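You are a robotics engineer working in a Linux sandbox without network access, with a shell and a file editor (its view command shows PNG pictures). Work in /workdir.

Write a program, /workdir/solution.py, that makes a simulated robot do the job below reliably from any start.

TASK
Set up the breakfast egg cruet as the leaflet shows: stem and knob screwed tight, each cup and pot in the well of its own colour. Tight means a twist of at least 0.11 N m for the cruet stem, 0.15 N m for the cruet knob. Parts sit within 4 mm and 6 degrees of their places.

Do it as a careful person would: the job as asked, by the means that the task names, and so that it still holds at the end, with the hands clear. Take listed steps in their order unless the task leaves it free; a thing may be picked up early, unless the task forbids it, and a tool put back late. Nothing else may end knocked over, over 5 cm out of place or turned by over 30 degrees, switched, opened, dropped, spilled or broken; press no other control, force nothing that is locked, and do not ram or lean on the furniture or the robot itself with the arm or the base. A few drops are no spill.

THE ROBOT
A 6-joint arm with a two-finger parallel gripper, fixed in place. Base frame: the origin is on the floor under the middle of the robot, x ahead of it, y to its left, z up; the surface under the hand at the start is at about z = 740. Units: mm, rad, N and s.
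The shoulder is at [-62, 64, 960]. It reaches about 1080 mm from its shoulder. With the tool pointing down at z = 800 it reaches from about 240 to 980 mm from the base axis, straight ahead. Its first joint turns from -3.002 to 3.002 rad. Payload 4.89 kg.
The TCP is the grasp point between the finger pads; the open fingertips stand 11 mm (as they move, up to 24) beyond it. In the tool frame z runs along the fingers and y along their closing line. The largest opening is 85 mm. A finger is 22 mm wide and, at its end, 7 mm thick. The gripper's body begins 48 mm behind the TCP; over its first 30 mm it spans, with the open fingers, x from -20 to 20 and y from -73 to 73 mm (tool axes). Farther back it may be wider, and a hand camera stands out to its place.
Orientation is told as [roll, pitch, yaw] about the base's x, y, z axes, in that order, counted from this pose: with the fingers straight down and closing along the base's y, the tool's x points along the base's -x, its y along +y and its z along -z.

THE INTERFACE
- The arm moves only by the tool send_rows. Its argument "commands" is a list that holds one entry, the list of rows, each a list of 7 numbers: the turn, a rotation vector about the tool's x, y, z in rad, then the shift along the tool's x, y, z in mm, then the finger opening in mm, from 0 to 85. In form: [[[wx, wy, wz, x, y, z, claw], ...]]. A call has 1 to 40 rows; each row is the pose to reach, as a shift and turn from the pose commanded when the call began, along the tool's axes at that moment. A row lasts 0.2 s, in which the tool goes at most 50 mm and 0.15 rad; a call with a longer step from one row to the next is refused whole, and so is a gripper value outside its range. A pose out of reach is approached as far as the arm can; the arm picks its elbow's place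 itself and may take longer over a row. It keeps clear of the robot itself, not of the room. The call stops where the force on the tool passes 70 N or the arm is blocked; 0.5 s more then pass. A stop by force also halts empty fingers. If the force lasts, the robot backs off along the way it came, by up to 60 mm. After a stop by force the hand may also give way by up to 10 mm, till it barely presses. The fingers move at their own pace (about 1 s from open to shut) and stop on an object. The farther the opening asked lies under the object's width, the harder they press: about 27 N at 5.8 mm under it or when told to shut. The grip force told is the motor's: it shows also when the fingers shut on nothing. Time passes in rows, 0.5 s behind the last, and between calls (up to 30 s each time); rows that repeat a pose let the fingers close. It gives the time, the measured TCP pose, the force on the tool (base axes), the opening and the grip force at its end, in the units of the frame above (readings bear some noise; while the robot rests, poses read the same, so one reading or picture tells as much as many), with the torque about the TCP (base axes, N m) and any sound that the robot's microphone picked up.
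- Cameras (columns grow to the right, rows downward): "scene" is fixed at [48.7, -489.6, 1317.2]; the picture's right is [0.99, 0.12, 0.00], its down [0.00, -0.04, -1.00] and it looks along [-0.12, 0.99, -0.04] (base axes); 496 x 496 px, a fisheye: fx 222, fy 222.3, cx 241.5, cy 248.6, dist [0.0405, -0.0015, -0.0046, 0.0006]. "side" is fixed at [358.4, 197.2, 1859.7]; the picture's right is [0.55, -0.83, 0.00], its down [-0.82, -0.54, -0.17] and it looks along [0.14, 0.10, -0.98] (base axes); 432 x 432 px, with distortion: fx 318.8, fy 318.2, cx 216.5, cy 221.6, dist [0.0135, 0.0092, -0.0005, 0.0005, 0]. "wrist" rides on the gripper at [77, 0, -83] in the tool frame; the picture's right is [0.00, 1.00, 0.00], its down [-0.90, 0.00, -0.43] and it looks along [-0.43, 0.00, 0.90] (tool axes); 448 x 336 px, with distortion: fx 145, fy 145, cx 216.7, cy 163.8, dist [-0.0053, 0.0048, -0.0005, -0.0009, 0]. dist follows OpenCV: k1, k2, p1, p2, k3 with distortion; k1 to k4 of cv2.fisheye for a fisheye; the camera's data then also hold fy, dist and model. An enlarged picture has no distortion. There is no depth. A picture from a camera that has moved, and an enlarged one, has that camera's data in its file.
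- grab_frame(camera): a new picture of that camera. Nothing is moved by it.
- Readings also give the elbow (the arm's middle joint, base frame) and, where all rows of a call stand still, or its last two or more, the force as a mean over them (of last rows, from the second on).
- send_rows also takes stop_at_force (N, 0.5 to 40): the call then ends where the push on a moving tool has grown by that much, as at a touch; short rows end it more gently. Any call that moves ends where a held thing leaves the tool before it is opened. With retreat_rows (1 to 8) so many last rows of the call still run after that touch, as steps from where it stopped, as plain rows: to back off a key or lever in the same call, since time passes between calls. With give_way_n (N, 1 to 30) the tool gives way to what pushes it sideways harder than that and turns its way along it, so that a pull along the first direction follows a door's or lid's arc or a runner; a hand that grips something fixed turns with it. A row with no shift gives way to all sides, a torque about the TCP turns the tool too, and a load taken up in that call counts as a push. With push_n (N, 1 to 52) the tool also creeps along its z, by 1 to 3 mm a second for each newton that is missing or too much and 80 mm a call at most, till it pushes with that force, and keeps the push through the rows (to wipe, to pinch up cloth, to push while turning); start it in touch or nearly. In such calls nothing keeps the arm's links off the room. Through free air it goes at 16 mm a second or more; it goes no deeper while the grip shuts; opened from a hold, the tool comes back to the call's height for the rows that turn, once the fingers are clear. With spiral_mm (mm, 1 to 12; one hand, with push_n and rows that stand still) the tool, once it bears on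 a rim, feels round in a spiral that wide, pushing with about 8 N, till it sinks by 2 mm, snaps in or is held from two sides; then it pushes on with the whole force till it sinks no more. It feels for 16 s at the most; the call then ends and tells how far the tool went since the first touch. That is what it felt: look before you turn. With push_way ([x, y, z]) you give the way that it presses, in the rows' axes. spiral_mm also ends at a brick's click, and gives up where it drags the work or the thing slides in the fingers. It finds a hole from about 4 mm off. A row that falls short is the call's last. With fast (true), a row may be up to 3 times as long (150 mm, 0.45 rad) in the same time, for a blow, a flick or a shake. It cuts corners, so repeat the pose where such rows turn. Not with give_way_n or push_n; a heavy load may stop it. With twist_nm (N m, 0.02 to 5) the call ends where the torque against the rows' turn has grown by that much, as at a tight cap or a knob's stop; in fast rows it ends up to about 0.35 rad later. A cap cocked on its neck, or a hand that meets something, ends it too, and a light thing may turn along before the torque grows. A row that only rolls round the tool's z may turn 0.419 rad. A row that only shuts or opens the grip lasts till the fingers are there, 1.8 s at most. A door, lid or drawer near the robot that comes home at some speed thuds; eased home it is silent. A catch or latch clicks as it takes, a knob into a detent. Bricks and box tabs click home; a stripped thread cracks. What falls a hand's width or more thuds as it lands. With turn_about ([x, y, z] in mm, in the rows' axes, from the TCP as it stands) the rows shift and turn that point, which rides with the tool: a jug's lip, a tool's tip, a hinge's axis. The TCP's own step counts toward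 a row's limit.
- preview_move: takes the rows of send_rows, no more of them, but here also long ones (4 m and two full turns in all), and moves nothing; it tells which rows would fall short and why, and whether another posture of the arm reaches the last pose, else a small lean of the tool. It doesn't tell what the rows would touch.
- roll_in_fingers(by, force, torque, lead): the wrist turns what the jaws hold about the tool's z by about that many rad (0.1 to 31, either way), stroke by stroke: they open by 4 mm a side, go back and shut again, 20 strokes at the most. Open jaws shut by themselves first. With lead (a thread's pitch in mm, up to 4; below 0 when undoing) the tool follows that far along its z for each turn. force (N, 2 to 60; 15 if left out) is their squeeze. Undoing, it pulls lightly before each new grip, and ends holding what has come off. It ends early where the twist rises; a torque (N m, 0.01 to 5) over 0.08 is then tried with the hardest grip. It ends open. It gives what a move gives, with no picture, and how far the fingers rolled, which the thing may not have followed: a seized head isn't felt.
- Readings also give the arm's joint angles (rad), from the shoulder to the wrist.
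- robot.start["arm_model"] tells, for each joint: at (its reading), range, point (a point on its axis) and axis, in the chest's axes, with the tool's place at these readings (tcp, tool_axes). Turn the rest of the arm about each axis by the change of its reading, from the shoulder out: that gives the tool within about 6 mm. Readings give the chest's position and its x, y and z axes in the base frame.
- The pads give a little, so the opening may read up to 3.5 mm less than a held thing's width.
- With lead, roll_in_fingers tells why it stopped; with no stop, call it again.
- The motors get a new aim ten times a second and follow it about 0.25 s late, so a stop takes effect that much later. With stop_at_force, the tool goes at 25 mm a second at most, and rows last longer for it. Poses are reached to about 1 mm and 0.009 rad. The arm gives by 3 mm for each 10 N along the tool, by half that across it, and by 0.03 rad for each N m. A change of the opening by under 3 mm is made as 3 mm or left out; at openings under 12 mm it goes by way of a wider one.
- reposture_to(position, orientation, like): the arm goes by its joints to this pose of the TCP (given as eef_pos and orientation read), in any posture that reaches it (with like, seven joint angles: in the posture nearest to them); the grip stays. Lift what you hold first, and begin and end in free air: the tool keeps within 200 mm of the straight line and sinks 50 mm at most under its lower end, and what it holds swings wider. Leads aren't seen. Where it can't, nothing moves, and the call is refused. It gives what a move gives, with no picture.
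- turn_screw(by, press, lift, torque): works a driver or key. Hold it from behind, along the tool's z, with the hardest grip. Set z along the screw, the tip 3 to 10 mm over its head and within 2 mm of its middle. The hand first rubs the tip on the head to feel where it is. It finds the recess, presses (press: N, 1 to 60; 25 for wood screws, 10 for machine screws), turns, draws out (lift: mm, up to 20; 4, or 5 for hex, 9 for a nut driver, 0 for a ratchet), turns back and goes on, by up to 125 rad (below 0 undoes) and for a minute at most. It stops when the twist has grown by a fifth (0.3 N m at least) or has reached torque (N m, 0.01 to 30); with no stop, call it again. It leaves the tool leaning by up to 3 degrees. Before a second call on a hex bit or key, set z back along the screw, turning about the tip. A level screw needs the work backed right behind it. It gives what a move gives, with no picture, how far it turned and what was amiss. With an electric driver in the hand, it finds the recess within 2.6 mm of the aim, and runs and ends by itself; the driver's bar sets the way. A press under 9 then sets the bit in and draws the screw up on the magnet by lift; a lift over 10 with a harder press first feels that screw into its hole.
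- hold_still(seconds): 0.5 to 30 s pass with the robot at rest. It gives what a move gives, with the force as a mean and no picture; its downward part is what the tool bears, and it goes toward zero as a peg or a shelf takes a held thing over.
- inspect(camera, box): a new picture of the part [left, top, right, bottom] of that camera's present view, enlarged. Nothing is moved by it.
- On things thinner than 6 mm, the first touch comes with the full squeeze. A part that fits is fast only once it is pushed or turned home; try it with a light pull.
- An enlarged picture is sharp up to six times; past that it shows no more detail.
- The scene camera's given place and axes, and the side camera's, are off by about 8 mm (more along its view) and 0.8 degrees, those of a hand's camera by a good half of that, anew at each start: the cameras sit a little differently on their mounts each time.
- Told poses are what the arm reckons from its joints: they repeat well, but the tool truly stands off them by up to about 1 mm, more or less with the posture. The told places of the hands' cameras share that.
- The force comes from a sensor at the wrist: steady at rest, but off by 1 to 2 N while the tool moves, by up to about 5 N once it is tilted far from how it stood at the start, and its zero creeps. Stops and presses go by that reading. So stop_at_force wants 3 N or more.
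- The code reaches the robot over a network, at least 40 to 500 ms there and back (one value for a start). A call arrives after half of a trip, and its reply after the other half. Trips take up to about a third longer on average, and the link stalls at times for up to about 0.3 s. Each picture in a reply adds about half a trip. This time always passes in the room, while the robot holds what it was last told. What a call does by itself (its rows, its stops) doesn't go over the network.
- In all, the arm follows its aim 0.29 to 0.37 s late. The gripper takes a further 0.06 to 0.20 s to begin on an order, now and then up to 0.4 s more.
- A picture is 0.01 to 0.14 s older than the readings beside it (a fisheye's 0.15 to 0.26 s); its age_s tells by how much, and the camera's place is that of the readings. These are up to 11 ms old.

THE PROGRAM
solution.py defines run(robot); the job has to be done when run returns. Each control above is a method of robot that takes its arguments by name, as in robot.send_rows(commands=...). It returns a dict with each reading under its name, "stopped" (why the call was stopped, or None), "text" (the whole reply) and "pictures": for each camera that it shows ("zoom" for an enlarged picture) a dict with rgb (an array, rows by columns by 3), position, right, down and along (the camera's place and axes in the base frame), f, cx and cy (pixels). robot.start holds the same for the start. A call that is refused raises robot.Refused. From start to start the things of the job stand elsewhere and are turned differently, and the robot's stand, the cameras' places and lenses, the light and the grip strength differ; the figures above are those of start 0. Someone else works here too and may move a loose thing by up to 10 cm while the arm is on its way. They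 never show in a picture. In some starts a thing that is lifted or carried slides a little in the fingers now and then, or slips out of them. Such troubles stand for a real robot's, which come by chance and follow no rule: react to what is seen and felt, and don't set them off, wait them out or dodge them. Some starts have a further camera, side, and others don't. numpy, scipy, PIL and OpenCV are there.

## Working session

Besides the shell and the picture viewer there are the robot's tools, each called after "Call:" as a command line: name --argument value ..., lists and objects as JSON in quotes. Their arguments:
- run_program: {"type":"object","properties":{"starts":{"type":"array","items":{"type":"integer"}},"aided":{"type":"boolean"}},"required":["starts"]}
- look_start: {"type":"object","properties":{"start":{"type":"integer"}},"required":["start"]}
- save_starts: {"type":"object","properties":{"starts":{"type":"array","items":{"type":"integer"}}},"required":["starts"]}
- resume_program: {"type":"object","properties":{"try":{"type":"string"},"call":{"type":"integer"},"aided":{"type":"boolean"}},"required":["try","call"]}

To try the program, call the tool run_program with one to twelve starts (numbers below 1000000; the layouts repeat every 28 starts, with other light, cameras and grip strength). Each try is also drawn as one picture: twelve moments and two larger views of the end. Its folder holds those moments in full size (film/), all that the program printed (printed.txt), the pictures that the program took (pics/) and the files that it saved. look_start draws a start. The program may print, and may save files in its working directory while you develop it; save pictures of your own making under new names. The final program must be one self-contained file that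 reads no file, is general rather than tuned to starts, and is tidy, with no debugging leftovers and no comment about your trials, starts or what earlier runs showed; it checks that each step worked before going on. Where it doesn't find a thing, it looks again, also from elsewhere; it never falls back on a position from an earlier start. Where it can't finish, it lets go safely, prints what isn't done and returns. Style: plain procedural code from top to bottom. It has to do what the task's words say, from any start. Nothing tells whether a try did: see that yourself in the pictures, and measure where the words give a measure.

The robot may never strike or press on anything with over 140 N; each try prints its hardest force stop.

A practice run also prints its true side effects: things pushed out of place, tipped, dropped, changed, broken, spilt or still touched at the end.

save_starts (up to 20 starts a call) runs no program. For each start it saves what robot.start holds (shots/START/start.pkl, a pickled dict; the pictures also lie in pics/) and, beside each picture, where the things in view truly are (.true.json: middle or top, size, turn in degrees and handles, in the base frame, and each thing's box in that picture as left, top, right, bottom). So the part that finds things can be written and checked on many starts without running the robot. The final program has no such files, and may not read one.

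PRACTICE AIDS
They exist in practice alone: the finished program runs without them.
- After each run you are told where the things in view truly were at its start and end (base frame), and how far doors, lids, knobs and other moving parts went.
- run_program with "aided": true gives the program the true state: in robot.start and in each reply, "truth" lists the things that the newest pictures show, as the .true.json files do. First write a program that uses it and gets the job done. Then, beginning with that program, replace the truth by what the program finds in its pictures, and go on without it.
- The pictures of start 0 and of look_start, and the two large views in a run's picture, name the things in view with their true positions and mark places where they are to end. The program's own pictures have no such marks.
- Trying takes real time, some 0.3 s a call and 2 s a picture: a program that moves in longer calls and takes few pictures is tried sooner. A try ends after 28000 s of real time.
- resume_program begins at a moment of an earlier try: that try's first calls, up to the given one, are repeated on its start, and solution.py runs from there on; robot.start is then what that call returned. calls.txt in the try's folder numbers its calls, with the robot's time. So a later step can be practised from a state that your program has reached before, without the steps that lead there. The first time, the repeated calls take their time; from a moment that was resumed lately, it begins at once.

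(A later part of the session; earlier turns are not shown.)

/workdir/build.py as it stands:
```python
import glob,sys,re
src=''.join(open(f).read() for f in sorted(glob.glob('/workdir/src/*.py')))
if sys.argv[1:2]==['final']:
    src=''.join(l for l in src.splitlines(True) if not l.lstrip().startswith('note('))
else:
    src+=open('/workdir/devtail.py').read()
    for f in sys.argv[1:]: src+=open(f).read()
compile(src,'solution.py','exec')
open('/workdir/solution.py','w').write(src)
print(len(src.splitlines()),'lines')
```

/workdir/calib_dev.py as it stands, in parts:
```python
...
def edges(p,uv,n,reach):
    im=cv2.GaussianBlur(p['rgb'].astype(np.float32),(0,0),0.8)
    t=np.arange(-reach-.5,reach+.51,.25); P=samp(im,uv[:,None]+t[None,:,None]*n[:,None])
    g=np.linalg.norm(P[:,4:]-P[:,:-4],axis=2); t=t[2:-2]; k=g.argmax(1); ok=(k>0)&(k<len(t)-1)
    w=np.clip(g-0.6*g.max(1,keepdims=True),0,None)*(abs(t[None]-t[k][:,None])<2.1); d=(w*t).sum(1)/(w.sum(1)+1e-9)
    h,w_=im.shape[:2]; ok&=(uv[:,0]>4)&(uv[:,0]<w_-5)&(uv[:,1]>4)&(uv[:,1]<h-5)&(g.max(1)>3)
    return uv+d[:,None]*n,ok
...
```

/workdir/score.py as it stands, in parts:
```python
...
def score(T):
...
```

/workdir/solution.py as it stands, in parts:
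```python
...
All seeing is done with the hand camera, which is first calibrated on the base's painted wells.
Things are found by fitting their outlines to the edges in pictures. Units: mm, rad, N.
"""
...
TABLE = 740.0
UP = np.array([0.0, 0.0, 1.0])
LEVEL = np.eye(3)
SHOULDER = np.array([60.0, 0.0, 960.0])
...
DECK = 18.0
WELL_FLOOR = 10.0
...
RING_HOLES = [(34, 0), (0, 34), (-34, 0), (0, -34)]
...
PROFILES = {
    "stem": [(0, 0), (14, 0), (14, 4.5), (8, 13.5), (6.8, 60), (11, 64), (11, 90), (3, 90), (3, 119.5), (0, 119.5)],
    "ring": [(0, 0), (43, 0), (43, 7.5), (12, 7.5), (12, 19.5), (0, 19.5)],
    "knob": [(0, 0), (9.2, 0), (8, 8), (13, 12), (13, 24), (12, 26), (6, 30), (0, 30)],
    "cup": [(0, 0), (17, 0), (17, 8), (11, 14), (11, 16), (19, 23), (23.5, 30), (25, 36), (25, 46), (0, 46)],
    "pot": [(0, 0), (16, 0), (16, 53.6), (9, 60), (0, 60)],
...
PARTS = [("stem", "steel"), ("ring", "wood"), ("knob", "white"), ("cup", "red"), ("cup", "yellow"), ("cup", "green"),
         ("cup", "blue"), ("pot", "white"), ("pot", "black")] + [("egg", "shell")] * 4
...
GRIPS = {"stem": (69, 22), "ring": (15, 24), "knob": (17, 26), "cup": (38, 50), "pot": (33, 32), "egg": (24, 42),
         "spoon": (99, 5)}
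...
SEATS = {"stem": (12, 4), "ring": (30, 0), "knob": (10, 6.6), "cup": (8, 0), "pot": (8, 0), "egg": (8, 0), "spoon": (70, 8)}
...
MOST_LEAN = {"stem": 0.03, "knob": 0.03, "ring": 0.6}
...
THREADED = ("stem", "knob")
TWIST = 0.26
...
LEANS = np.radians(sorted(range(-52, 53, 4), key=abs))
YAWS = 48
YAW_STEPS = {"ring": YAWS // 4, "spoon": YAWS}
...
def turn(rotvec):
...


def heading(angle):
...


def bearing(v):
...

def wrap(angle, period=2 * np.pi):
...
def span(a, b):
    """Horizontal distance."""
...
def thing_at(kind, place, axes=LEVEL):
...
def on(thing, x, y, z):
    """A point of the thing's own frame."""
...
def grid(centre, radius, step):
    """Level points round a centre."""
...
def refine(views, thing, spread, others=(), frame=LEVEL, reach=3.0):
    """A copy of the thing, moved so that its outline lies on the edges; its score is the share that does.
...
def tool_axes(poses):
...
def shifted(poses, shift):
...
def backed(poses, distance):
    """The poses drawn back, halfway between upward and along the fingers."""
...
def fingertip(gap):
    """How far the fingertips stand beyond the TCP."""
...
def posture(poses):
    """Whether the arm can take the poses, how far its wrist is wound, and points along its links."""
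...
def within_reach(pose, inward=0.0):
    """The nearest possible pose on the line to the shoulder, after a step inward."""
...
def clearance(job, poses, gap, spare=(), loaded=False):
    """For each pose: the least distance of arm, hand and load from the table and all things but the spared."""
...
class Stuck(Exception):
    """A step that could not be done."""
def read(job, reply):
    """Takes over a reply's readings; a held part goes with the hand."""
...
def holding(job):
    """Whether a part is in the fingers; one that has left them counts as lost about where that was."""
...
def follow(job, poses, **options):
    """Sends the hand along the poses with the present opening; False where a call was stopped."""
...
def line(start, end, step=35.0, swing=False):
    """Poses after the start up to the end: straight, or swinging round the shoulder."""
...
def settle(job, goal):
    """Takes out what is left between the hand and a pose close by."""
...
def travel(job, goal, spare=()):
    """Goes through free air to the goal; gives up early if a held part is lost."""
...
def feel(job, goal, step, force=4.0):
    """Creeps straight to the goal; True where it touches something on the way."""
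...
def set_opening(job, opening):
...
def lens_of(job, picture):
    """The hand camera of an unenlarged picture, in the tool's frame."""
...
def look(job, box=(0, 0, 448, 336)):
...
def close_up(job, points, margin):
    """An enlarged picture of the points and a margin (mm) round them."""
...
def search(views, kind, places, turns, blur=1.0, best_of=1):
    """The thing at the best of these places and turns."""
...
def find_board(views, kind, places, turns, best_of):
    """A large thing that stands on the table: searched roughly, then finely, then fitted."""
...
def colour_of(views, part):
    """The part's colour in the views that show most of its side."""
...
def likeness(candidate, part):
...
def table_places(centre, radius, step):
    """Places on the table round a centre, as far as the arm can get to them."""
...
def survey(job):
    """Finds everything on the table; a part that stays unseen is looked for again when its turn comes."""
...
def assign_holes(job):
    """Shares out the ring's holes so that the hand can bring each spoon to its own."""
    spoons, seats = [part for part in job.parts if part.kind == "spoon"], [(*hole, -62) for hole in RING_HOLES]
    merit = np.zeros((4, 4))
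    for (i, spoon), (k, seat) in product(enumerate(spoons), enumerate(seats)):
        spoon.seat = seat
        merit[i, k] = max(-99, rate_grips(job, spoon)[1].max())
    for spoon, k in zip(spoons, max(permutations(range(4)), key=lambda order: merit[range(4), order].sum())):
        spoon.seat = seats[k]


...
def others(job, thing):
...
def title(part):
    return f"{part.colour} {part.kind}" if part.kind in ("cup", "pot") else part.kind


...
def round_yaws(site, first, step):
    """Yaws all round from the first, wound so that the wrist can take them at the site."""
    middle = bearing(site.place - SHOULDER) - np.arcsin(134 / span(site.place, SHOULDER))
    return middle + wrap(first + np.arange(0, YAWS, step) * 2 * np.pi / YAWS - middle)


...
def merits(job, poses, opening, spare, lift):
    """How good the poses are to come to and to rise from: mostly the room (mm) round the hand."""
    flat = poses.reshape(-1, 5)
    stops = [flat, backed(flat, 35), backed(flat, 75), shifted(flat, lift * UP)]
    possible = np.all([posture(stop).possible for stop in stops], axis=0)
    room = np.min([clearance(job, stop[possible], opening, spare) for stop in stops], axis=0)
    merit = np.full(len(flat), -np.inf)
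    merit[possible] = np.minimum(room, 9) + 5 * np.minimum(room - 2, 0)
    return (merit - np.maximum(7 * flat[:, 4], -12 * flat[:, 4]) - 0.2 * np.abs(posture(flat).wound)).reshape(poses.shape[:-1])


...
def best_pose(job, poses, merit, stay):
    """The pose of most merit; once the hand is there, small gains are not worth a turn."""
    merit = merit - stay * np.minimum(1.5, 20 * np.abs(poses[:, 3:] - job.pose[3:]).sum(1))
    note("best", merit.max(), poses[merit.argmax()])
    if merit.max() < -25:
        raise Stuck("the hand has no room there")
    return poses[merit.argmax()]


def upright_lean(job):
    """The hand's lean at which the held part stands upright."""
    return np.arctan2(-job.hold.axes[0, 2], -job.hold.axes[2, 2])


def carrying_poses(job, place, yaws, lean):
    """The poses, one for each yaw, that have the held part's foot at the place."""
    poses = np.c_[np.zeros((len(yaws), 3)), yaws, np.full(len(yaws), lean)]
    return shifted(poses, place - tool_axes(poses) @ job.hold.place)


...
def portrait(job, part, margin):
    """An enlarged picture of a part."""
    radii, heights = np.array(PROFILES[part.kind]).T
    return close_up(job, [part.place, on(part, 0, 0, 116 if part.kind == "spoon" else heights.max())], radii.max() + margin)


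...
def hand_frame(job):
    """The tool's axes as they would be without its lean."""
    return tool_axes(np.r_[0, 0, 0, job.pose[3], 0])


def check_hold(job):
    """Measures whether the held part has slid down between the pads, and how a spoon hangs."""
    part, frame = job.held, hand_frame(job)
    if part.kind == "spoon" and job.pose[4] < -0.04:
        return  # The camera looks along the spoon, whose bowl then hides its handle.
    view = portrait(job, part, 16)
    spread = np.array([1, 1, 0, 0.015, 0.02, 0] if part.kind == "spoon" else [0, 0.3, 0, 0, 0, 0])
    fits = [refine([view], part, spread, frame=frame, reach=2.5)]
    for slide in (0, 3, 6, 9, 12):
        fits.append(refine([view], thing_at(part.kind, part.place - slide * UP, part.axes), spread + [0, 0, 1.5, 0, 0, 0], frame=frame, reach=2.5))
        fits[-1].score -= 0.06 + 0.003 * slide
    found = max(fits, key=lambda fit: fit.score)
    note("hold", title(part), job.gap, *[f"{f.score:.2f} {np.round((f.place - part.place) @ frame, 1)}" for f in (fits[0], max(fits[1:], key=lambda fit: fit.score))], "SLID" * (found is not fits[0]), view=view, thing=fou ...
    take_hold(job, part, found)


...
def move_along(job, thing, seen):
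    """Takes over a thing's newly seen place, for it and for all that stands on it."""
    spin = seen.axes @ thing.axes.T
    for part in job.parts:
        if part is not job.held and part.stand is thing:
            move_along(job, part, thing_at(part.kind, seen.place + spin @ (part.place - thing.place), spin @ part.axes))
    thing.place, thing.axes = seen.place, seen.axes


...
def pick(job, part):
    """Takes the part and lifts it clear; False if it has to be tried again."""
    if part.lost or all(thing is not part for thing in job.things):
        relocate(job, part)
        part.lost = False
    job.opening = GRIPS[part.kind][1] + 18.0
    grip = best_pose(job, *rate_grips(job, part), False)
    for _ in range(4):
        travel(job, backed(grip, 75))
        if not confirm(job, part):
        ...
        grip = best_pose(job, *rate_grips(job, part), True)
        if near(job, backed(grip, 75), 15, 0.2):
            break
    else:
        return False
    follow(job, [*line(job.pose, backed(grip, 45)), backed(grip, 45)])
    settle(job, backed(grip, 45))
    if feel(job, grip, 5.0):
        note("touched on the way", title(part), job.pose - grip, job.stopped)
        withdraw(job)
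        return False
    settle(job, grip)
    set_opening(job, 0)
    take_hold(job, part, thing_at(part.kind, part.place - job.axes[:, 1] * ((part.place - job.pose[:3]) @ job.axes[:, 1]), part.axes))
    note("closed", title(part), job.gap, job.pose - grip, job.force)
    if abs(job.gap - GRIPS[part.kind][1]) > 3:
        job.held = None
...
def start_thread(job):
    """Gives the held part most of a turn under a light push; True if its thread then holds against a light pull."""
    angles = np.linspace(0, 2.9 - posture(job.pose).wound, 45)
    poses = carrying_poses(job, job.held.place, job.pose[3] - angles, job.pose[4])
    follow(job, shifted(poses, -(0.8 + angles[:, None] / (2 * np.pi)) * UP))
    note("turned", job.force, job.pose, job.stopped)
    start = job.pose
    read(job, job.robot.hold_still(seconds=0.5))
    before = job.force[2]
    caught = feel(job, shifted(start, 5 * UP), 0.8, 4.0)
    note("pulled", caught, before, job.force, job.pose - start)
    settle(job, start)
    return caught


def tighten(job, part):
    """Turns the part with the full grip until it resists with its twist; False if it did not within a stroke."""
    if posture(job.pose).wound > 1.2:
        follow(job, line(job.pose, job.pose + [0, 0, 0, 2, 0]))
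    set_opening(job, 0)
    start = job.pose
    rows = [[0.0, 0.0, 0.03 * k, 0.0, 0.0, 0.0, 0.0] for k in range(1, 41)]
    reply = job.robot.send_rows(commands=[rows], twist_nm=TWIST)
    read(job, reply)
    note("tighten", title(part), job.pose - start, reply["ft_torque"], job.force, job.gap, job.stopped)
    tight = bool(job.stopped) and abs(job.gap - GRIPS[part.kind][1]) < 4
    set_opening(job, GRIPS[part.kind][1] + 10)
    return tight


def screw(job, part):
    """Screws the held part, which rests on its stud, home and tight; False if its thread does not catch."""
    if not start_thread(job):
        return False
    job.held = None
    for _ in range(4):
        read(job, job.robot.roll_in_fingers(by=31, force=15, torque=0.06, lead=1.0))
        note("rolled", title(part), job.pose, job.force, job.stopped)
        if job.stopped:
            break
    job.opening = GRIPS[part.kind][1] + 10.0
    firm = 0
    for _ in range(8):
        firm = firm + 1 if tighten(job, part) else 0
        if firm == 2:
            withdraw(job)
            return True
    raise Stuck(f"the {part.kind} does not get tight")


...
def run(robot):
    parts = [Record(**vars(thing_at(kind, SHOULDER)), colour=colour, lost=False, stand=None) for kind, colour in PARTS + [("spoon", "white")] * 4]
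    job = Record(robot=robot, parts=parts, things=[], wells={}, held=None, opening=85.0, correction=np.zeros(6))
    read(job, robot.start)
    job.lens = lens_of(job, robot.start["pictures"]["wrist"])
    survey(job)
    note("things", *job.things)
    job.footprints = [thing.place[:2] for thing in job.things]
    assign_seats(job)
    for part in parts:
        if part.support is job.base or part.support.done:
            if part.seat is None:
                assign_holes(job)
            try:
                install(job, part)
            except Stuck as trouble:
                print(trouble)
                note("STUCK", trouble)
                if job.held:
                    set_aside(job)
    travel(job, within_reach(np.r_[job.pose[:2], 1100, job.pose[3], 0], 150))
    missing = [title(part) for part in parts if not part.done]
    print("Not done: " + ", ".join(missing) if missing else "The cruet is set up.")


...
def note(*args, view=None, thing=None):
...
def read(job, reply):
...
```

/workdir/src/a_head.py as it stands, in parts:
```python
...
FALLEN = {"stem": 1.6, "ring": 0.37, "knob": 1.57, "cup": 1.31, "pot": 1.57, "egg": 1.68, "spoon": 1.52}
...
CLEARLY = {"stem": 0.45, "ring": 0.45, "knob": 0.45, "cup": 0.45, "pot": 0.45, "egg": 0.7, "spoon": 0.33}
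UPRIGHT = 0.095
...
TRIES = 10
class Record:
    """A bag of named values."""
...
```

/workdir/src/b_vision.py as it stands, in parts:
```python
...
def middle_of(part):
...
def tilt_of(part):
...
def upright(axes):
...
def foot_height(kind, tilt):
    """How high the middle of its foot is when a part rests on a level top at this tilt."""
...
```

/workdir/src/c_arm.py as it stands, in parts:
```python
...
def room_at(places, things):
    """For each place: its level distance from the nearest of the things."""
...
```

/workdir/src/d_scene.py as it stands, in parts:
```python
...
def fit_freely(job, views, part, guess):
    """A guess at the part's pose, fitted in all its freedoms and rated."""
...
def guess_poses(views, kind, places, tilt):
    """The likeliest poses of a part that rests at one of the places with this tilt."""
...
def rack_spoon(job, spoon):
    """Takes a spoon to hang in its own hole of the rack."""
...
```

```bash
cd /workdir && cat > src/e_task.py <<'EOF'


# ---------------------------------------------------------------- where parts belong
# A berth names a kind of part, the thing that it rests on (support), its place on that (seat), its tilt there,
# and the two heights of SEATS. Each part carries its own final berth.

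def assign_seats(job):
    stem, ring = job.parts[:2]
    cups = [part for part in job.parts if part.kind == "cup"]
    for part in job.parts:
        (part.entry, part.rest), part.tilt = SEATS[part.kind], 0.0
        if part.kind == "stem":
            part.support, part.seat = job.base, (0, 0, DECK)
        elif part.kind == "ring":
            part.support, part.seat = stem, (0, 0, 90)
        elif part.kind == "knob":
            part.support, part.seat = ring, (0, 0, 20)
        elif part.kind in ("cup", "pot"):
            part.support, part.seat = job.base, (*job.wells[part.colour], WELL_FLOOR)
        elif part.kind == "egg":
            part.support, part.seat = cups.pop(), (0, 0, 26.5)
        else:
            part.support, part.seat = ring, None


def assign_holes(job):
    """Shares out the ring's holes so that the hand can bring each spoon to its own."""
    spoons, seats = job.parts[-4:], [(*hole, -62) for hole in RING_HOLES]
    merit = np.zeros((4, 4))
    for (i, spoon), (k, seat) in product(enumerate(spoons), enumerate(seats)):
        spoon.seat = seat
        merit[i, k] = max(-99, rate_grips(job, spoon)[1].max())
    for spoon, k in zip(spoons, max(permutations(range(4)), key=lambda order: merit[range(4), order].sum())):
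        spoon.seat = seats[k]


def site_of(job, berth):
    """A part as it stands in the berth: square with the base, a spoon with its hollow side outward."""
    place, axes = on(berth.support, *berth.seat), job.base.axes
    if berth.kind == "spoon":
        quarters = np.round(bearing((place - berth.support.place) @ axes) / (np.pi / 2))
        axes = turn((quarters + 1) * np.pi / 2 * UP) @ axes
    return thing_at(berth.kind, place, axes)


def spare_berth(job):
    """Where the held part can wait: in its hole of the rack or on an empty spot, lying if the hand cannot right it."""
    part, lean = job.held, upright_lean(job)
    tilt = np.sign(lean) * FALLEN[part.kind] * (abs(lean) > LEANS.max() + 0.03)
    if part.kind == "spoon" and not tilt:
        entry, rest = SEATS[part.grip]
        return Record(kind="spoon", support=job.rack, seat=part.home, tilt=0.0, entry=entry, rest=rest)
    hull = cv2.convexHull(job.footprints)
    places = table_places(job.base.place, 400, 15)
    places = places[[cv2.pointPolygonTest(hull, tuple(place[:2]), False) > 0 for place in places]]
    merit = np.minimum(room_at(places, others(job, part)), 120) - 0.02 * span(places, job.pose[:3])
    spot = thing_at("table", places[np.argmax(merit - np.maximum(np.abs(span(places, SHOULDER) - 620) - 170, 0))])
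    return Record(kind=part.kind, support=spot, seat=(0, 0, foot_height(part.kind, tilt)), tilt=tilt, entry=8, rest=0)


def title(part):
    return f"{part.colour} {part.kind}" if part.kind in ("cup", "pot") else part.kind


# ---------------------------------------------------------------- planning grips

def round_yaws(site, first, step):
    """Yaws all round from the first, wound so that the wrist can take them at the site."""
    middle = bearing(site.place - SHOULDER) - np.arcsin(min(1.0, 134 / span(site.place, SHOULDER)))
    return middle + wrap(first + np.arange(0, YAWS, step) * 2 * np.pi / YAWS - middle)


def grips_at(site, grip):
    """The poses, by lean and yaw, that hold a part at the site; for a tilted one the first yaw is that of its tilt."""
    height, width = GRIPS[grip]
    yaw, lean = np.meshgrid(round_yaws(site, bearing(site.axes[:, 2 if tilt_of(site) > UPRIGHT else 1]), 1), LEANS)
    poses = np.dstack([np.zeros(yaw.shape + (3,)), yaw, lean])
    pad = np.dstack([np.clip(20 * lean, -7, 7) * site.axes[2, 2], 0 * lean, 0 * lean + fingertip(width) - 5])
    return shifted(poses, on(site, 0, 0, height) - (tool_axes(poses) @ pad[..., None])[..., 0])


def merits(job, poses, opening, spare, lift):
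    """How good the poses are to come to and to rise from: mostly the room (mm) round the hand."""
    flat = poses.reshape(-1, 5)
    stops = [flat, backed(flat, 35), backed(flat, 75), shifted(flat, lift * UP)]
    possible = np.all([posture(stop).possible for stop in stops], axis=0)
    room = np.min([clearance(job, stop[possible], opening, spare) for stop in stops], axis=0)
    merit = np.full(len(flat), -np.inf)
    merit[possible] = np.minimum(room, 9) + 5 * np.minimum(room - 2, 0)
    merit -= np.maximum(7 * flat[:, 4], -12 * flat[:, 4]) + 0.2 * np.abs(posture(flat).wound)
    return merit.reshape(poses.shape[:-1])


def lift_of(part):
    """How far a part has to rise to be clear of what it stands on or in."""
    return part.entry + 15 if part.place[2] > TABLE + 6 else 25


def rate_grips(job, part):
    """The poses to take the part in, and how good each is for taking it and for what is to follow."""
    width, grips = GRIPS[part.grip][1], grips_at(part, part.grip)
    rise = np.zeros(grips.shape[:2])
    if part.fallen or part.kind == "egg":
        rise = np.clip(2.8 - clearance(job, grips.reshape(-1, 5), width, [part]), 0, 8).reshape(rise.shape)
    grips = shifted(grips, rise[..., None] * UP)
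    merit = merits(job, grips, width + 18, [part], lift_of(part)) - 0.5 * rise
    for failed in part.failed:
        merit -= 5 * (np.abs(wrap(grips[..., 3] - failed[3], np.pi)) < 0.4)
    if part.fallen:
        ways = heading(np.arange(YAWS) * 2 * np.pi / YAWS)
        righted = np.abs(LEANS[:, None] + tilt_of(part) * ways[:, 0])
        merit -= 4 * righted + 12 * (righted > LEANS.max())
        merit[:, np.abs(np.sin(tilt_of(part)) * ways[:, 1]) > 0.12] = -np.inf
        return grips.reshape(-1, 5), merit.ravel()
    if part.kind == "spoon":
        merit[:, np.arange(YAWS) % (YAWS // 2) != YAWS // 4] = -np.inf
        merit[LEANS < 0] -= 6
    merit[np.abs(LEANS) > MOST_LEAN.get(part.kind, 1)] -= 4
    if part.kind not in THREADED:
        step = YAW_STEPS.get(part.kind, 1)
        spare = [part] + [part.support] * (part.kind == "egg")
        later = merits(job, shifted(grips_at(site_of(job, part), part.grip), part.rest * UP), width + 10, spare, part.entry + 12)
        merit += np.tile(later.reshape(len(LEANS), -1, step).max(1), YAWS // step)
    return grips.reshape(-1, 5), merit.ravel()


def best_pose(job, poses, merit, stay):
    """The pose of most merit; once the hand is there, small gains are not worth a turn."""
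    best = np.argmax(merit - stay * np.minimum(1.5, 20 * np.abs(poses[:, 3:] - job.pose[3:]).sum(1)))
    note("best", merit[best], poses[best])
    if merit[best] < -25:
        raise Stuck("the hand has no room there")
    return poses[best]


def upright_lean(job):
    """The hand's lean at which the held part stands upright."""
    return np.arctan2(-job.hold.axes[0, 2], -job.hold.axes[2, 2])


def carrying_poses(job, place, yaws, lean):
    """The poses, one for each yaw, that have the held part's foot at the place."""
    poses = np.c_[np.zeros((len(yaws), 3)), yaws, np.full(len(yaws), lean)]
    return shifted(poses, place - tool_axes(poses) @ job.hold.place)


def plan_seating(job, berth, stay):
    """The best pose that has the held part in the berth."""
    part, site, lean = job.held, site_of(job, berth), upright_lean(job) - berth.tilt
    if berth is part and part.kind in YAW_STEPS:
        twist = bearing(tool_axes(np.r_[0, 0, 0, 0, lean]) @ job.hold.axes[:, 0])
        yaws = round_yaws(site, bearing(site.axes[:, 0]) - twist, YAW_STEPS[part.kind])
    else:
        yaws = round_yaws(site, job.pose[3], 1)
    poses = carrying_poses(job, site.place, yaws, lean)
    if berth.tilt:
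        poses[:, :2] = site.place[:2]
    spare = [berth.support] * (part.kind == "egg")
    merit = merits(job, shifted(poses, berth.rest * UP), GRIPS[part.grip][1] + 10, spare, berth.entry + 12)
    if berth is part and part.kind in THREADED:
        merit -= 2 * posture(poses).wound
    return best_pose(job, poses, merit, stay)


# ---------------------------------------------------------------- looking closely

def portrait(job, part, margin):
    """An enlarged picture of a part."""
    radii, heights = np.array(PROFILES[part.kind]).T
    return close_up(job, [part.place, on(part, 0, 0, 116 if part.kind == "spoon" else heights.max())], radii.max() + margin)


def stations(job, place, back, height):
    """Takes the hand to three sides of a place in turn: so far back from it, and at least so high."""
    for yaw in bearing(place - SHOULDER) + np.array([1.6, 0, -1.9]):
        poses = np.array([within_reach(np.r_[(place - back * heading(yaw))[:2], height + rise, yaw, 0], inward)
                          for rise, inward in ((0, 0), (30, 0), (60, 30), (110, 70), (200, 150))])
        travel(job, poses[np.minimum(clearance(job, poses, 40, loaded=True), 30).argmax()])
        if not job.held and job.opening < 85:
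            set_opening(job, 85)
        yield


def fit_holes(job, view, ring, width):
    """The ring, turned by up to the width and shifted so that its four holes and its rim lie on the edges."""
    holes = search([view], "holes", ring.place[None], [ring.axes @ spin for spin in yaws(-width, width + 0.01, 0.02)], 1.5)
    return refine([view], holes, [1, 1, 0.3, 0, 0, 0.04], others(job, job.parts[1]), reach=2.0)


def confirm(job, part):
    """Looks at a part before it is taken and takes over its exact place; False if it is not there."""
    if part.stand is job.rack:
        check_board(job, job.rack)
        return True
    view = portrait(job, part, 14)
    found = search([view], part.kind, grid(part.place, 9, 1), [part.axes], 1.5)
    found = refine([view], found, [2, 2, 0.3, 0, 0, 0.03 * part.fallen], others(job, part))
    found.tint = colour_of([view], found)
    note("confirm", title(part), found, found.place - part.place, found.tint, view=view, thing=found)
    if found.score < 0.35:
        part.lost = True
        return False
    part.place, part.axes = found.place, fit_holes(job, view, found, 0.78).axes if part.kind == "ring" else found.axes
    if part.kind in ("cup", "pot") and not part.fallen:
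        rivals = [other for other in job.parts if other.kind == part.kind and not other.done and not other.fallen]
        owner = max(rivals, key=lambda other: likeness(found, other) + 0.01 * (other is part))
        part.place, part.lost, owner.place, owner.lost = owner.place, owner.lost, part.place, part.lost
    return not part.lost


def hand_frame(job):
    """The tool's axes as they would be without its lean."""
    return tool_axes(np.r_[0, 0, 0, job.pose[3], 0])


def take_hold(job, part, seen):
    job.held, part.place, part.axes, part.stand = part, seen.place, seen.axes, None
    job.hold = Record(place=(seen.place - job.pose[:3]) @ job.axes, axes=job.axes.T @ seen.axes)


def check_hold(job):
    """Measures whether the held part has slid down between the pads, and how a spoon hangs."""
    part, frame = job.held, hand_frame(job)
    if part.grip == "spoon" and job.pose[4] < -0.04:
        return  # The camera looks along the spoon, whose bowl then hides its handle.
    view = portrait(job, part, 16)
    spread = np.array([1, 1, 0, 0.015, 0.02, 0] if part.kind == "spoon" else [0, 0.3, 0, 0, 0, 0])
    fits = [refine([view], part, spread, frame=frame, reach=2.5)]
    for slide in (0, 3, 6, 9, 12):
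        lower_down = thing_at(part.kind, part.place - slide * UP, part.axes)
        fits.append(refine([view], lower_down, spread + [0, 0, 1.5, 0, 0, 0], frame=frame, reach=2.5))
        fits[-1].score -= 0.06 + 0.003 * slide
    found = max(fits, key=lambda fit: fit.score)
    note("hold", title(part), job.gap, *[f"{f.score:.2f} {np.round((f.place - part.place) @ frame, 1)}" for f in (fits[0], max(fits[1:], key=lambda fit: fit.score))], "SLID" * (found is not fits[0]), view=view, thing=found)
    take_hold(job, part, found)


def move_along(job, thing, seen):
    """Takes over a thing's newly seen place, for it and for all that stands on it."""
    spin = seen.axes @ thing.axes.T
    for part in job.parts:
        if part.stand is thing:
            move_along(job, part, thing_at(part.kind, seen.place + spin @ (part.place - thing.place), spin @ part.axes))
    thing.place, thing.axes = seen.place, seen.axes


def check_board(job, board):
    """Measures where the base or the rack is now, and searches for it if it has been moved."""
    view = look(job, (40, 0, 400, 270))
    found = refine([view], board, [1.5, 1.5, 0, 0, 0, 0.01], others(job))
    note("board", found, found.place - board.place, view=view, thing=found)
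    if found.score < 0.45:
        views = [close_up(job, [board.place], 280) for _ in stations(job, board.place, -30, 1100)]
        yaw = bearing(board.axes[:, 0])
        found = find_board(views, board.kind, grid(board.place, 160, 8), yaws(yaw - 1.5, yaw + 1.5, 0.08), 3)
        note("board searched", found, found.place - board.place, view=views[1], thing=found)
        if found.score < 0.35:
            raise Stuck(f"the {board.kind} was not found")
    move_along(job, board, found)


def check_berth(job, berth):
    """Measures where the thing that a berth lies on is now."""
    support = berth.support
    if support.kind == "table":
        return
    if support is job.rack or berth.kind not in ("egg", "spoon"):
        check_board(job, job.rack if support is job.rack else job.base)
        return
    view = portrait(job, support, 6)
    if support.kind == "ring":
        narrow, wide = [fit_holes(job, view, support, width) for width in (0.06, 0.78)]
        found = wide if wide.score > narrow.score + 0.1 else narrow
    else:
        found = refine([view], support, [1.5, 1.5, 0.2, 0, 0, 0], others(job, support))
    note("support", title(support), found, found.place - support.place, view=view, thing=found)
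    if found.score < 0.3:
        raise Stuck(f"the {title(support)} is not where it was")
    move_along(job, support, found)


def in_seat(job, part, seen):
    return np.linalg.norm(middle_of(seen) - middle_of(site_of(job, part))) < 4.5 and tilt_of(seen) < UPRIGHT


def shows_seated(job, part, views):
    """Whether the views show the part in its seat; of a spoon only the head can be seen there."""
    site = site_of(job, part)
    site.kind = "head" if part.kind == "spoon" else part.kind
    found = refine(views, site, [1.5, 1.5, 1.5, 0.03, 0.03, 0], others(job, part))
    note("seated" if len(views) == 1 else "reviewed", title(part), found, found.place - site.place, np.degrees(tilt_of(found)), view=views[-1], thing=found)
    found.kind = part.kind
    return found.score > CLEARLY[part.kind] and in_seat(job, part, found)


def count_seated(job, part):
    site = site_of(job, part)
    part.place, part.axes, part.stand, part.done, part.lost = site.place, site.axes, part.support, True, False


def review(job):
    """Looks at the cruet from three sides; a loose part that no longer shows in its seat counts as lost."""
    views = {part: [] for part in job.parts if part.done or part.fixed}
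    for _ in stations(job, job.base.place, 60, 1000):
        check_board(job, job.base)
        for part in views:
            views[part].append(portrait(job, part, 12))
    for part in views:
        part.done = shows_seated(job, part, views[part])
    for part in views:
        part.lost = not part.done and not part.fixed
    job.handled = False


# ---------------------------------------------------------------- finding a lost part

def likely_poses(job, views, part, centre, radius):
    """Poses of a part round a place on the table: standing, fallen or askew in its seat; the likeliest first."""
    places = grid(centre, radius, 4)
    among = places[room_at(places, others(job, part)) < 10]
    places = np.vstack([places, among + DECK * UP] + [among + 2 * DECK * UP] * (part.kind == "egg"))
    guesses = [guess for tilt in (0, FALLEN[part.kind]) for guess in guess_poses(views, part.kind, places, tilt)]
    site = site_of(job, part)
    if span(site.place, centre) < radius:
        askew = [(turn(0.3 * way), 2) for way in heading(np.arange(6) * np.pi / 3)]
        for spin, rise in [(LEVEL, 0), (LEVEL, 8), (LEVEL, 16)] + askew:
            foot = middle_of(site) + spin @ (site.place - middle_of(site)) + rise * UP
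            guesses.append(thing_at(part.kind, foot, spin @ site.axes))
    return sorted((fit_freely(job, views, part, guess) for guess in guesses), key=lambda found: -found.score)


def haunts(job, part):
    """Spots where a lost part may be: where it was last, then whatever looks like it, ever farther from there."""
    tried = [np.r_[middle_of(part)[:2], TABLE]]
    yield tried[0]
    tiles = table_places(job.base.place, 640, 280)
    for centre in [tried[0], *sorted(tiles[room_at(tiles, [job.leaflet]) > 0], key=lambda tile: span(tile, tried[0]))]:
        views = [close_up(job, [centre], 200) for _ in stations(job, centre, -30, 1010)]
        offers = likely_poses(job, views, part, centre, 200)
        note("wide", title(part), centre, *[(f.score.round(2), middle_of(f).round()) for f in offers[:3]], view=views[1], thing=offers[0])
        for found in offers[:4]:
            if found.score > 0.3 and span(np.array(tried), middle_of(found)).min() > 30:
                tried.append(np.r_[middle_of(found)[:2], TABLE])
                yield tried[-1]


def relocate(job, part):
    """Finds a lost part and takes over its pose; it may turn out to be in its seat."""
    best, part.stand = thing_at(part.kind, part.place), None
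    for count, spot in enumerate(haunts(job, part)):
        views = [close_up(job, [spot, spot + 130 * UP], 80) for _ in stations(job, spot, 50, 915)]
        found = likely_poses(job, views, part, spot, 60)[0]
        note("close", title(part), found, np.degrees(tilt_of(found)), view=views[0], thing=found)
        note("close2", title(part), view=views[1], thing=found)
        note("close3", title(part), view=views[2], thing=found)
        best = max(best, found, key=lambda fit: fit.score)
        if best.score > max(0.45, 0.6 - 0.05 * count):
            break
    if best.score < 0.45:
        raise Stuck("it was not found")
    if in_seat(job, part, best) and part.kind not in THREADED:
        count_seated(job, part)
        return
    part.fallen = tilt_of(best) > (0.4 if part.kind == "spoon" else UPRIGHT)
    part.grip = "handle" if part.fallen and part.kind == "spoon" else part.kind
    part.place, part.axes, part.lost = best.place, best.axes, False
    if not part.fallen:
        height = GRIPS[part.grip][0]
        part.place, part.axes = on(best, 0, 0, height) - height * UP, upright(best.axes)
        for level in TABLE + np.array([0, WELL_FLOOR, DECK]):
            if abs(part.place[2] - level) < 3.5:
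                part.place[2] = level


# ---------------------------------------------------------------- picking and placing

def near(job, pose, shift, angle):
    return np.linalg.norm(job.pose[:3] - pose[:3]) < shift and np.abs(job.pose[3:] - pose[3:]).max() < angle


def withdraw(job):
    follow(job, [*line(job.pose, backed(job.pose, 75)), backed(job.pose, 75), backed(job.pose, 75)])


def let_go(job):
    opening, job.held = min(85, max(job.gap, GRIPS[job.held.grip][1]) + 10), None
    set_opening(job, opening)
    withdraw(job)


def approach(job, part):
    """Brings the open hand over the part and finds it there; returns the pose to take it in, or None."""
    grip = best_pose(job, *rate_grips(job, part), False)
    for _ in range(4):
        job.opening = GRIPS[part.grip][1] + 18.0
        travel(job, backed(grip, 75))
        if not confirm(job, part):
            break
        grip = best_pose(job, *rate_grips(job, part), True)
        if near(job, backed(grip, 75), 15, 0.2):
            return grip
    return None


def pick(job, part):
    """Takes the part and lifts it clear; False if it has to be tried again."""
    grip, racked = approach(job, part), part.stand is job.rack
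    if grip is None:
        return False
    job.handled = True
    follow(job, [*line(job.pose, backed(grip, 45)), backed(grip, 45)])
    settle(job, backed(grip, 45))
    touched = feel(job, grip, 5.0)
    if touched and not near(job, grip, 3, 0.1):
        note("touched on the way", title(part), job.pose - grip, job.stopped)
        part.failed.append(grip)
        withdraw(job)
        return False
    settle(job, shifted(job.pose, UP) if touched else grip)
    set_opening(job, 0)
    off_centre = job.axes[:, 1] * ((on(part, 0, 0, GRIPS[part.grip][0]) - job.pose[:3]) @ job.axes[:, 1])
    take_hold(job, part, thing_at(part.kind, part.place - off_centre, part.axes))
    note("closed", title(part), job.gap, job.pose - grip, job.force, touched)
    fits = abs(job.gap - GRIPS[part.grip][1]) < 3
    if fits and part.kind != "spoon" and not part.fallen:
        view = portrait(job, part, 10)
        found = refine([view], part, [1.5, 0.2, 0, 0, 0, 0], frame=hand_frame(job), reach=3.5)
        note("taken", title(part), found, (found.place - part.place) @ hand_frame(job), view=view, thing=found)
        take_hold(job, part, found)
    if not fits or feel(job, shifted(job.pose, lift_of(part) * UP), 5.0, 12.0) and holding(job):
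        note("BAD GRIP", title(part), job.gap, job.stopped)
        part.failed.append(grip)
        part.lost = True
        let_go(job)
    elif not holding(job) and racked and part.place[2] < job.rack.place[2] + 84:
        rack_spoon(job, part)
    return job.held is not None


def lower(job, pose, berth):
    """Lowers the held part until it touches or is down; returns how high over the pose it then is."""
    hangs = berth.kind == "spoon" and not berth.tilt
    axis, entry, rest = job.held.axes[:, 2] if hangs else UP, berth.entry, berth.rest
    marks = [(entry - 3, 1.3), (rest + 3, 4.0)] * (entry > rest + 10) + [(rest if hangs else rest - 10, 1.3)]
    for height, step in marks:
        if feel(job, shifted(pose, entry * UP + (height - entry) * axis), step):
            break
    return job.pose[2] - pose[2]


def bring(job, berth):
    """Carries the held part into a berth; True once it rests there."""
    pose, misses = plan_seating(job, berth, False), 0
    for _ in range(12):
        travel(job, shifted(pose, (berth.entry + 12) * UP))
        if not holding(job):
            return False
        check_hold(job)
        check_berth(job, berth)
        pose = plan_seating(job, berth, True)
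        if not near(job, shifted(pose, (job.pose[2] - pose[2]) * UP), 6, 0.06):
            continue
        if misses > 1:
            pose = shifted(pose, 0.9 * np.sqrt(misses) * heading(2.4 * misses))
        settle(job, shifted(pose, (berth.entry + 9) * UP))
        height = lower(job, pose, berth)
        note("lowered", title(job.held), height, job.pose - pose, job.force, job.gap)
        if not holding(job):
            return False
        if berth.support.kind == "cup" and height < berth.rest + 5:
            follow(job, [shifted(job.pose, 2.5 * UP)] * 2)  # Else the fingers drag the cup's rim as they open.
            return True
        if berth.support.kind == "table" or height < berth.rest + min(4, (berth.entry - berth.rest) / 2):
            return True
        misses += 1
        follow(job, line(job.pose, shifted(job.pose, (pose[2] + berth.entry + 12 - job.pose[2]) * UP), 10.0))
    return False


def put_down(job):
    """Frees the hand: the held part is set aside or, failing that, let down where it is."""
    part, berth = job.held, spare_berth(job)
    try:
        placed = bring(job, berth)
    except Stuck:
        placed = False
    if not holding(job):
        return
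    if not placed:
        feel(job, shifted(job.pose, (TABLE - part.place[2]) * UP), 4.0)
    let_go(job)
    if placed and berth.support is job.rack:
        rack_spoon(job, part)
    elif placed and not part.fallen:
        part.place, part.axes = berth.support.place, upright(part.axes)
    else:
        part.lost = True


# ---------------------------------------------------------------- screwing

def start_thread(job):
    """Gives the held part most of a turn under a light push; True if its thread then holds against a light pull."""
    angles = np.linspace(0, 2.9 - posture(job.pose).wound, 45)
    poses = carrying_poses(job, job.held.place, job.pose[3] - angles, job.pose[4])
    follow(job, shifted(poses, -(0.8 + angles[:, None] / (2 * np.pi)) * UP))
    note("turned", job.force, job.pose, job.stopped)
    start = job.pose
    read(job, job.robot.hold_still(seconds=0.5))
    caught = feel(job, shifted(start, 5 * UP), 0.8) and holding(job)
    note("pulled", caught, job.force, job.pose - start)
    settle(job, start if caught else shifted(start, 20 * UP))
    return caught


def tighten(job, part):
    """Turns the part with the full grip until it resists with its twist; False if it did not within a stroke."""
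    if posture(job.pose).wound > 1.2:
        follow(job, line(job.pose, job.pose + [0, 0, 0, 2, 0]))
    set_opening(job, 0)
    rows = [[0.0, 0.0, 0.03 * k, 0.0, 0.0, 0.0, 0.0] for k in range(1, 41)]
    read(job, job.robot.send_rows(commands=[rows], twist_nm=TWIST))
    note("tighten", title(part), job.force, job.gap, job.stopped)
    tight = "torque" in str(job.stopped) and abs(job.gap - GRIPS[part.grip][1]) < 4
    set_opening(job, GRIPS[part.grip][1] + 10)
    return tight


def screw(job, part):
    """Screws the held part, which rests on its stud, home and tight; False if its thread does not catch."""
    if not start_thread(job):
        return False
    job.held, part.fixed, part.support.fixed = None, True, True
    for _ in range(4):
        read(job, job.robot.roll_in_fingers(by=31, force=15, torque=0.06, lead=1.0))
        note("rolled", title(part), job.pose, job.force, job.stopped)
        if job.stopped:
            break
    job.opening, firm = GRIPS[part.grip][1] + 10.0, 0
    for _ in range(10):
        firm = firm + 1 if tighten(job, part) else 0
        if firm == 2:
            break
    withdraw(job)
    part.slack = firm < 2
    return True


# ---------------------------------------------------------------- the job

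def install(job, part):
    """Makes one attempt to put a part into its seat, from wherever it is."""
    if part.seat is None:
        assign_holes(job)
    if part.lost:
        relocate(job, part)
    if part.done or not pick(job, part):
        return
    fit_to_seat = not part.fallen and abs(upright_lean(job)) <= MOST_LEAN.get(part.kind, 1)
    if not fit_to_seat or not bring(job, part) or part.kind in THREADED and not screw(job, part):
        return
    if job.held:
        let_go(job)
    if shows_seated(job, part, [portrait(job, site_of(job, part), 12)]) or part.fixed:
        count_seated(job, part)
    else:
        part.lost = True


def next_part(job):
    """The first part in the leaflet's order that is still to do and has something to rest on."""
    for part in job.parts:
        supported = part.support is job.base or part.support.done or part.support.fixed
        if supported and not part.done and not part.fixed and part.tries < TRIES:
            return part
    return None


def assemble(job):
    """Installs part after part; the cruet is looked over after any trouble and at the end."""
    while part := next_part(job):
        part.tries += 1
        troubled = False
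        try:
            install(job, part)
        except (Stuck, job.robot.Refused) as trouble:
            print(f"Trouble with the {title(part)}: {trouble}.")
            note("STUCK", title(part), trouble)
            part.tries, troubled = part.tries + 2, True
        if holding(job):
            put_down(job)
        if job.handled and (troubled or not next_part(job)):
            review(job)


def new_job(robot):
    job = Record(robot=robot, parts=[], things=[], wells={}, held=None, handled=False, opening=85.0, correction=np.zeros(6))
    for kind, colour in PARTS:
        job.parts.append(Record(kind=kind, colour=colour, grip=kind, place=SHOULDER, axes=LEVEL, score=0.0, stand=None, lost=True,
                                fallen=False, done=False, fixed=False, slack=False, tries=0, failed=[]))
    read(job, robot.start)
    job.lens = lens_of(job, robot.start["pictures"]["wrist"])
    return job


def run(robot):
    job = new_job(robot)
    try:
        survey(job)
        note("things", *job.things)
        assign_seats(job)
        assemble(job)
        travel(job, within_reach(np.r_[job.pose[:2], 1100, job.pose[3], 0], 150))
    except (Stuck, robot.Refused) as trouble:
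        print(f"Stopped: {trouble}.")
        note("STOPPED", trouble)
    missing = [title(part) + " not tight" * part.slack for part in job.parts if part.slack or not part.done]
    print("Not done: " + ", ".join(missing) + "." if missing else "The cruet is set up.")
EOF
python3 build.py; python3 -m pyflakes solution.py 2>&1 | head; grep -h "roll_in" runs/017_start29/full.txt | cut -c1-900 | head -3
```

```text
1597 lines
python3.13: No module named pyflakes
68 roll_in_fingers {'by': 31, 'force': 15, 'torque': 0.06, 'lead': 1.0} -> time_s: 213.6 | eef_pos: [536.3, 264.8, 846.8] | orientation: [0.007, 0.005, -2.452] | wrist_force: [-0.3, -1.1, -0.3] | mean force: [-0.52, -0.93, -0.07] | ft_torque: [0.15, -0.04, -0.01] | finger_gap: 32.3 | gripper_force: 0.1 | joint angles: [0.262, 0.346, 0.0, 1.991, 2.346, 1.574, 2.714] | elbow: [198.0, 44.0, 1360.1] | chest position: [0.0, -0.1, 959.8] | chest axes: [[1.0, 0.0, 0.0], [0.0, 1.0, 0.0], [0.0, 0.0, 1.0]] | fingers rolled: 15.533 | strokes: 6
69 roll_in_fingers {'by': 31, 'force': 15, 'torque': 0.06, 'lead': 1.0} -> time_s: 247.8 | eef_pos: [536.4, 265.0, 846.3] | orientation: [0.002, -0.016, 0.316] | wrist_force: [-0.2, -0.4, -0.6] | mean force: [-0.18, -0.36, -0.3] | ft_torque: [0.07, -0.02, 0.0] | finger_gap: 32.3 | gripper_force: 0.0 | joint angles: [0.258, 0.346, 0.0, 1.997, 2.358, 1.569, -0.058] | elbow: [197.0, 44.0, 1359.8] | chest position: [0.0, -0.1, 959.8] | chest axes: [[1.0, 0.0, 0.0], [0.0, 1.0, 0.0], [0.0, 0.0, 1.0]] | fingers rolled: 3.159 | strokes: 4 | stopped: the twist at the wrist rose to the torque asked for
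124 roll_in_fingers {'by': 31, 'force': 15, 'torque': 0.06, 'lead': 1.0} -> time_s: 416.5 | eef_pos: [536.9, 264.8, 907.0] | orientation: [-0.005, -0.005, -2.29] | wrist_force: [-0.6, -0.6, -0.8] | mean force: [-0.3, -0.54, -0.88] | ft_torque: [0.09, -0.08, -0.01] | finger_gap: 38.5 | gripper_force: 0.0 | joint angles: [0.258, 0.255, 0.0, 1.918, 2.166, 1.569, 2.548] | elbow: [162.1, 33.9, 1371.0] | chest position: [0.0, -0.1, 959.8] | chest axes: [[1.0, 0.0, 0.0], [0.0, 1.0, 0.0], [0.0, 0.0, 1.0]] | fingers rolled: 15.359 | strokes: 6
```

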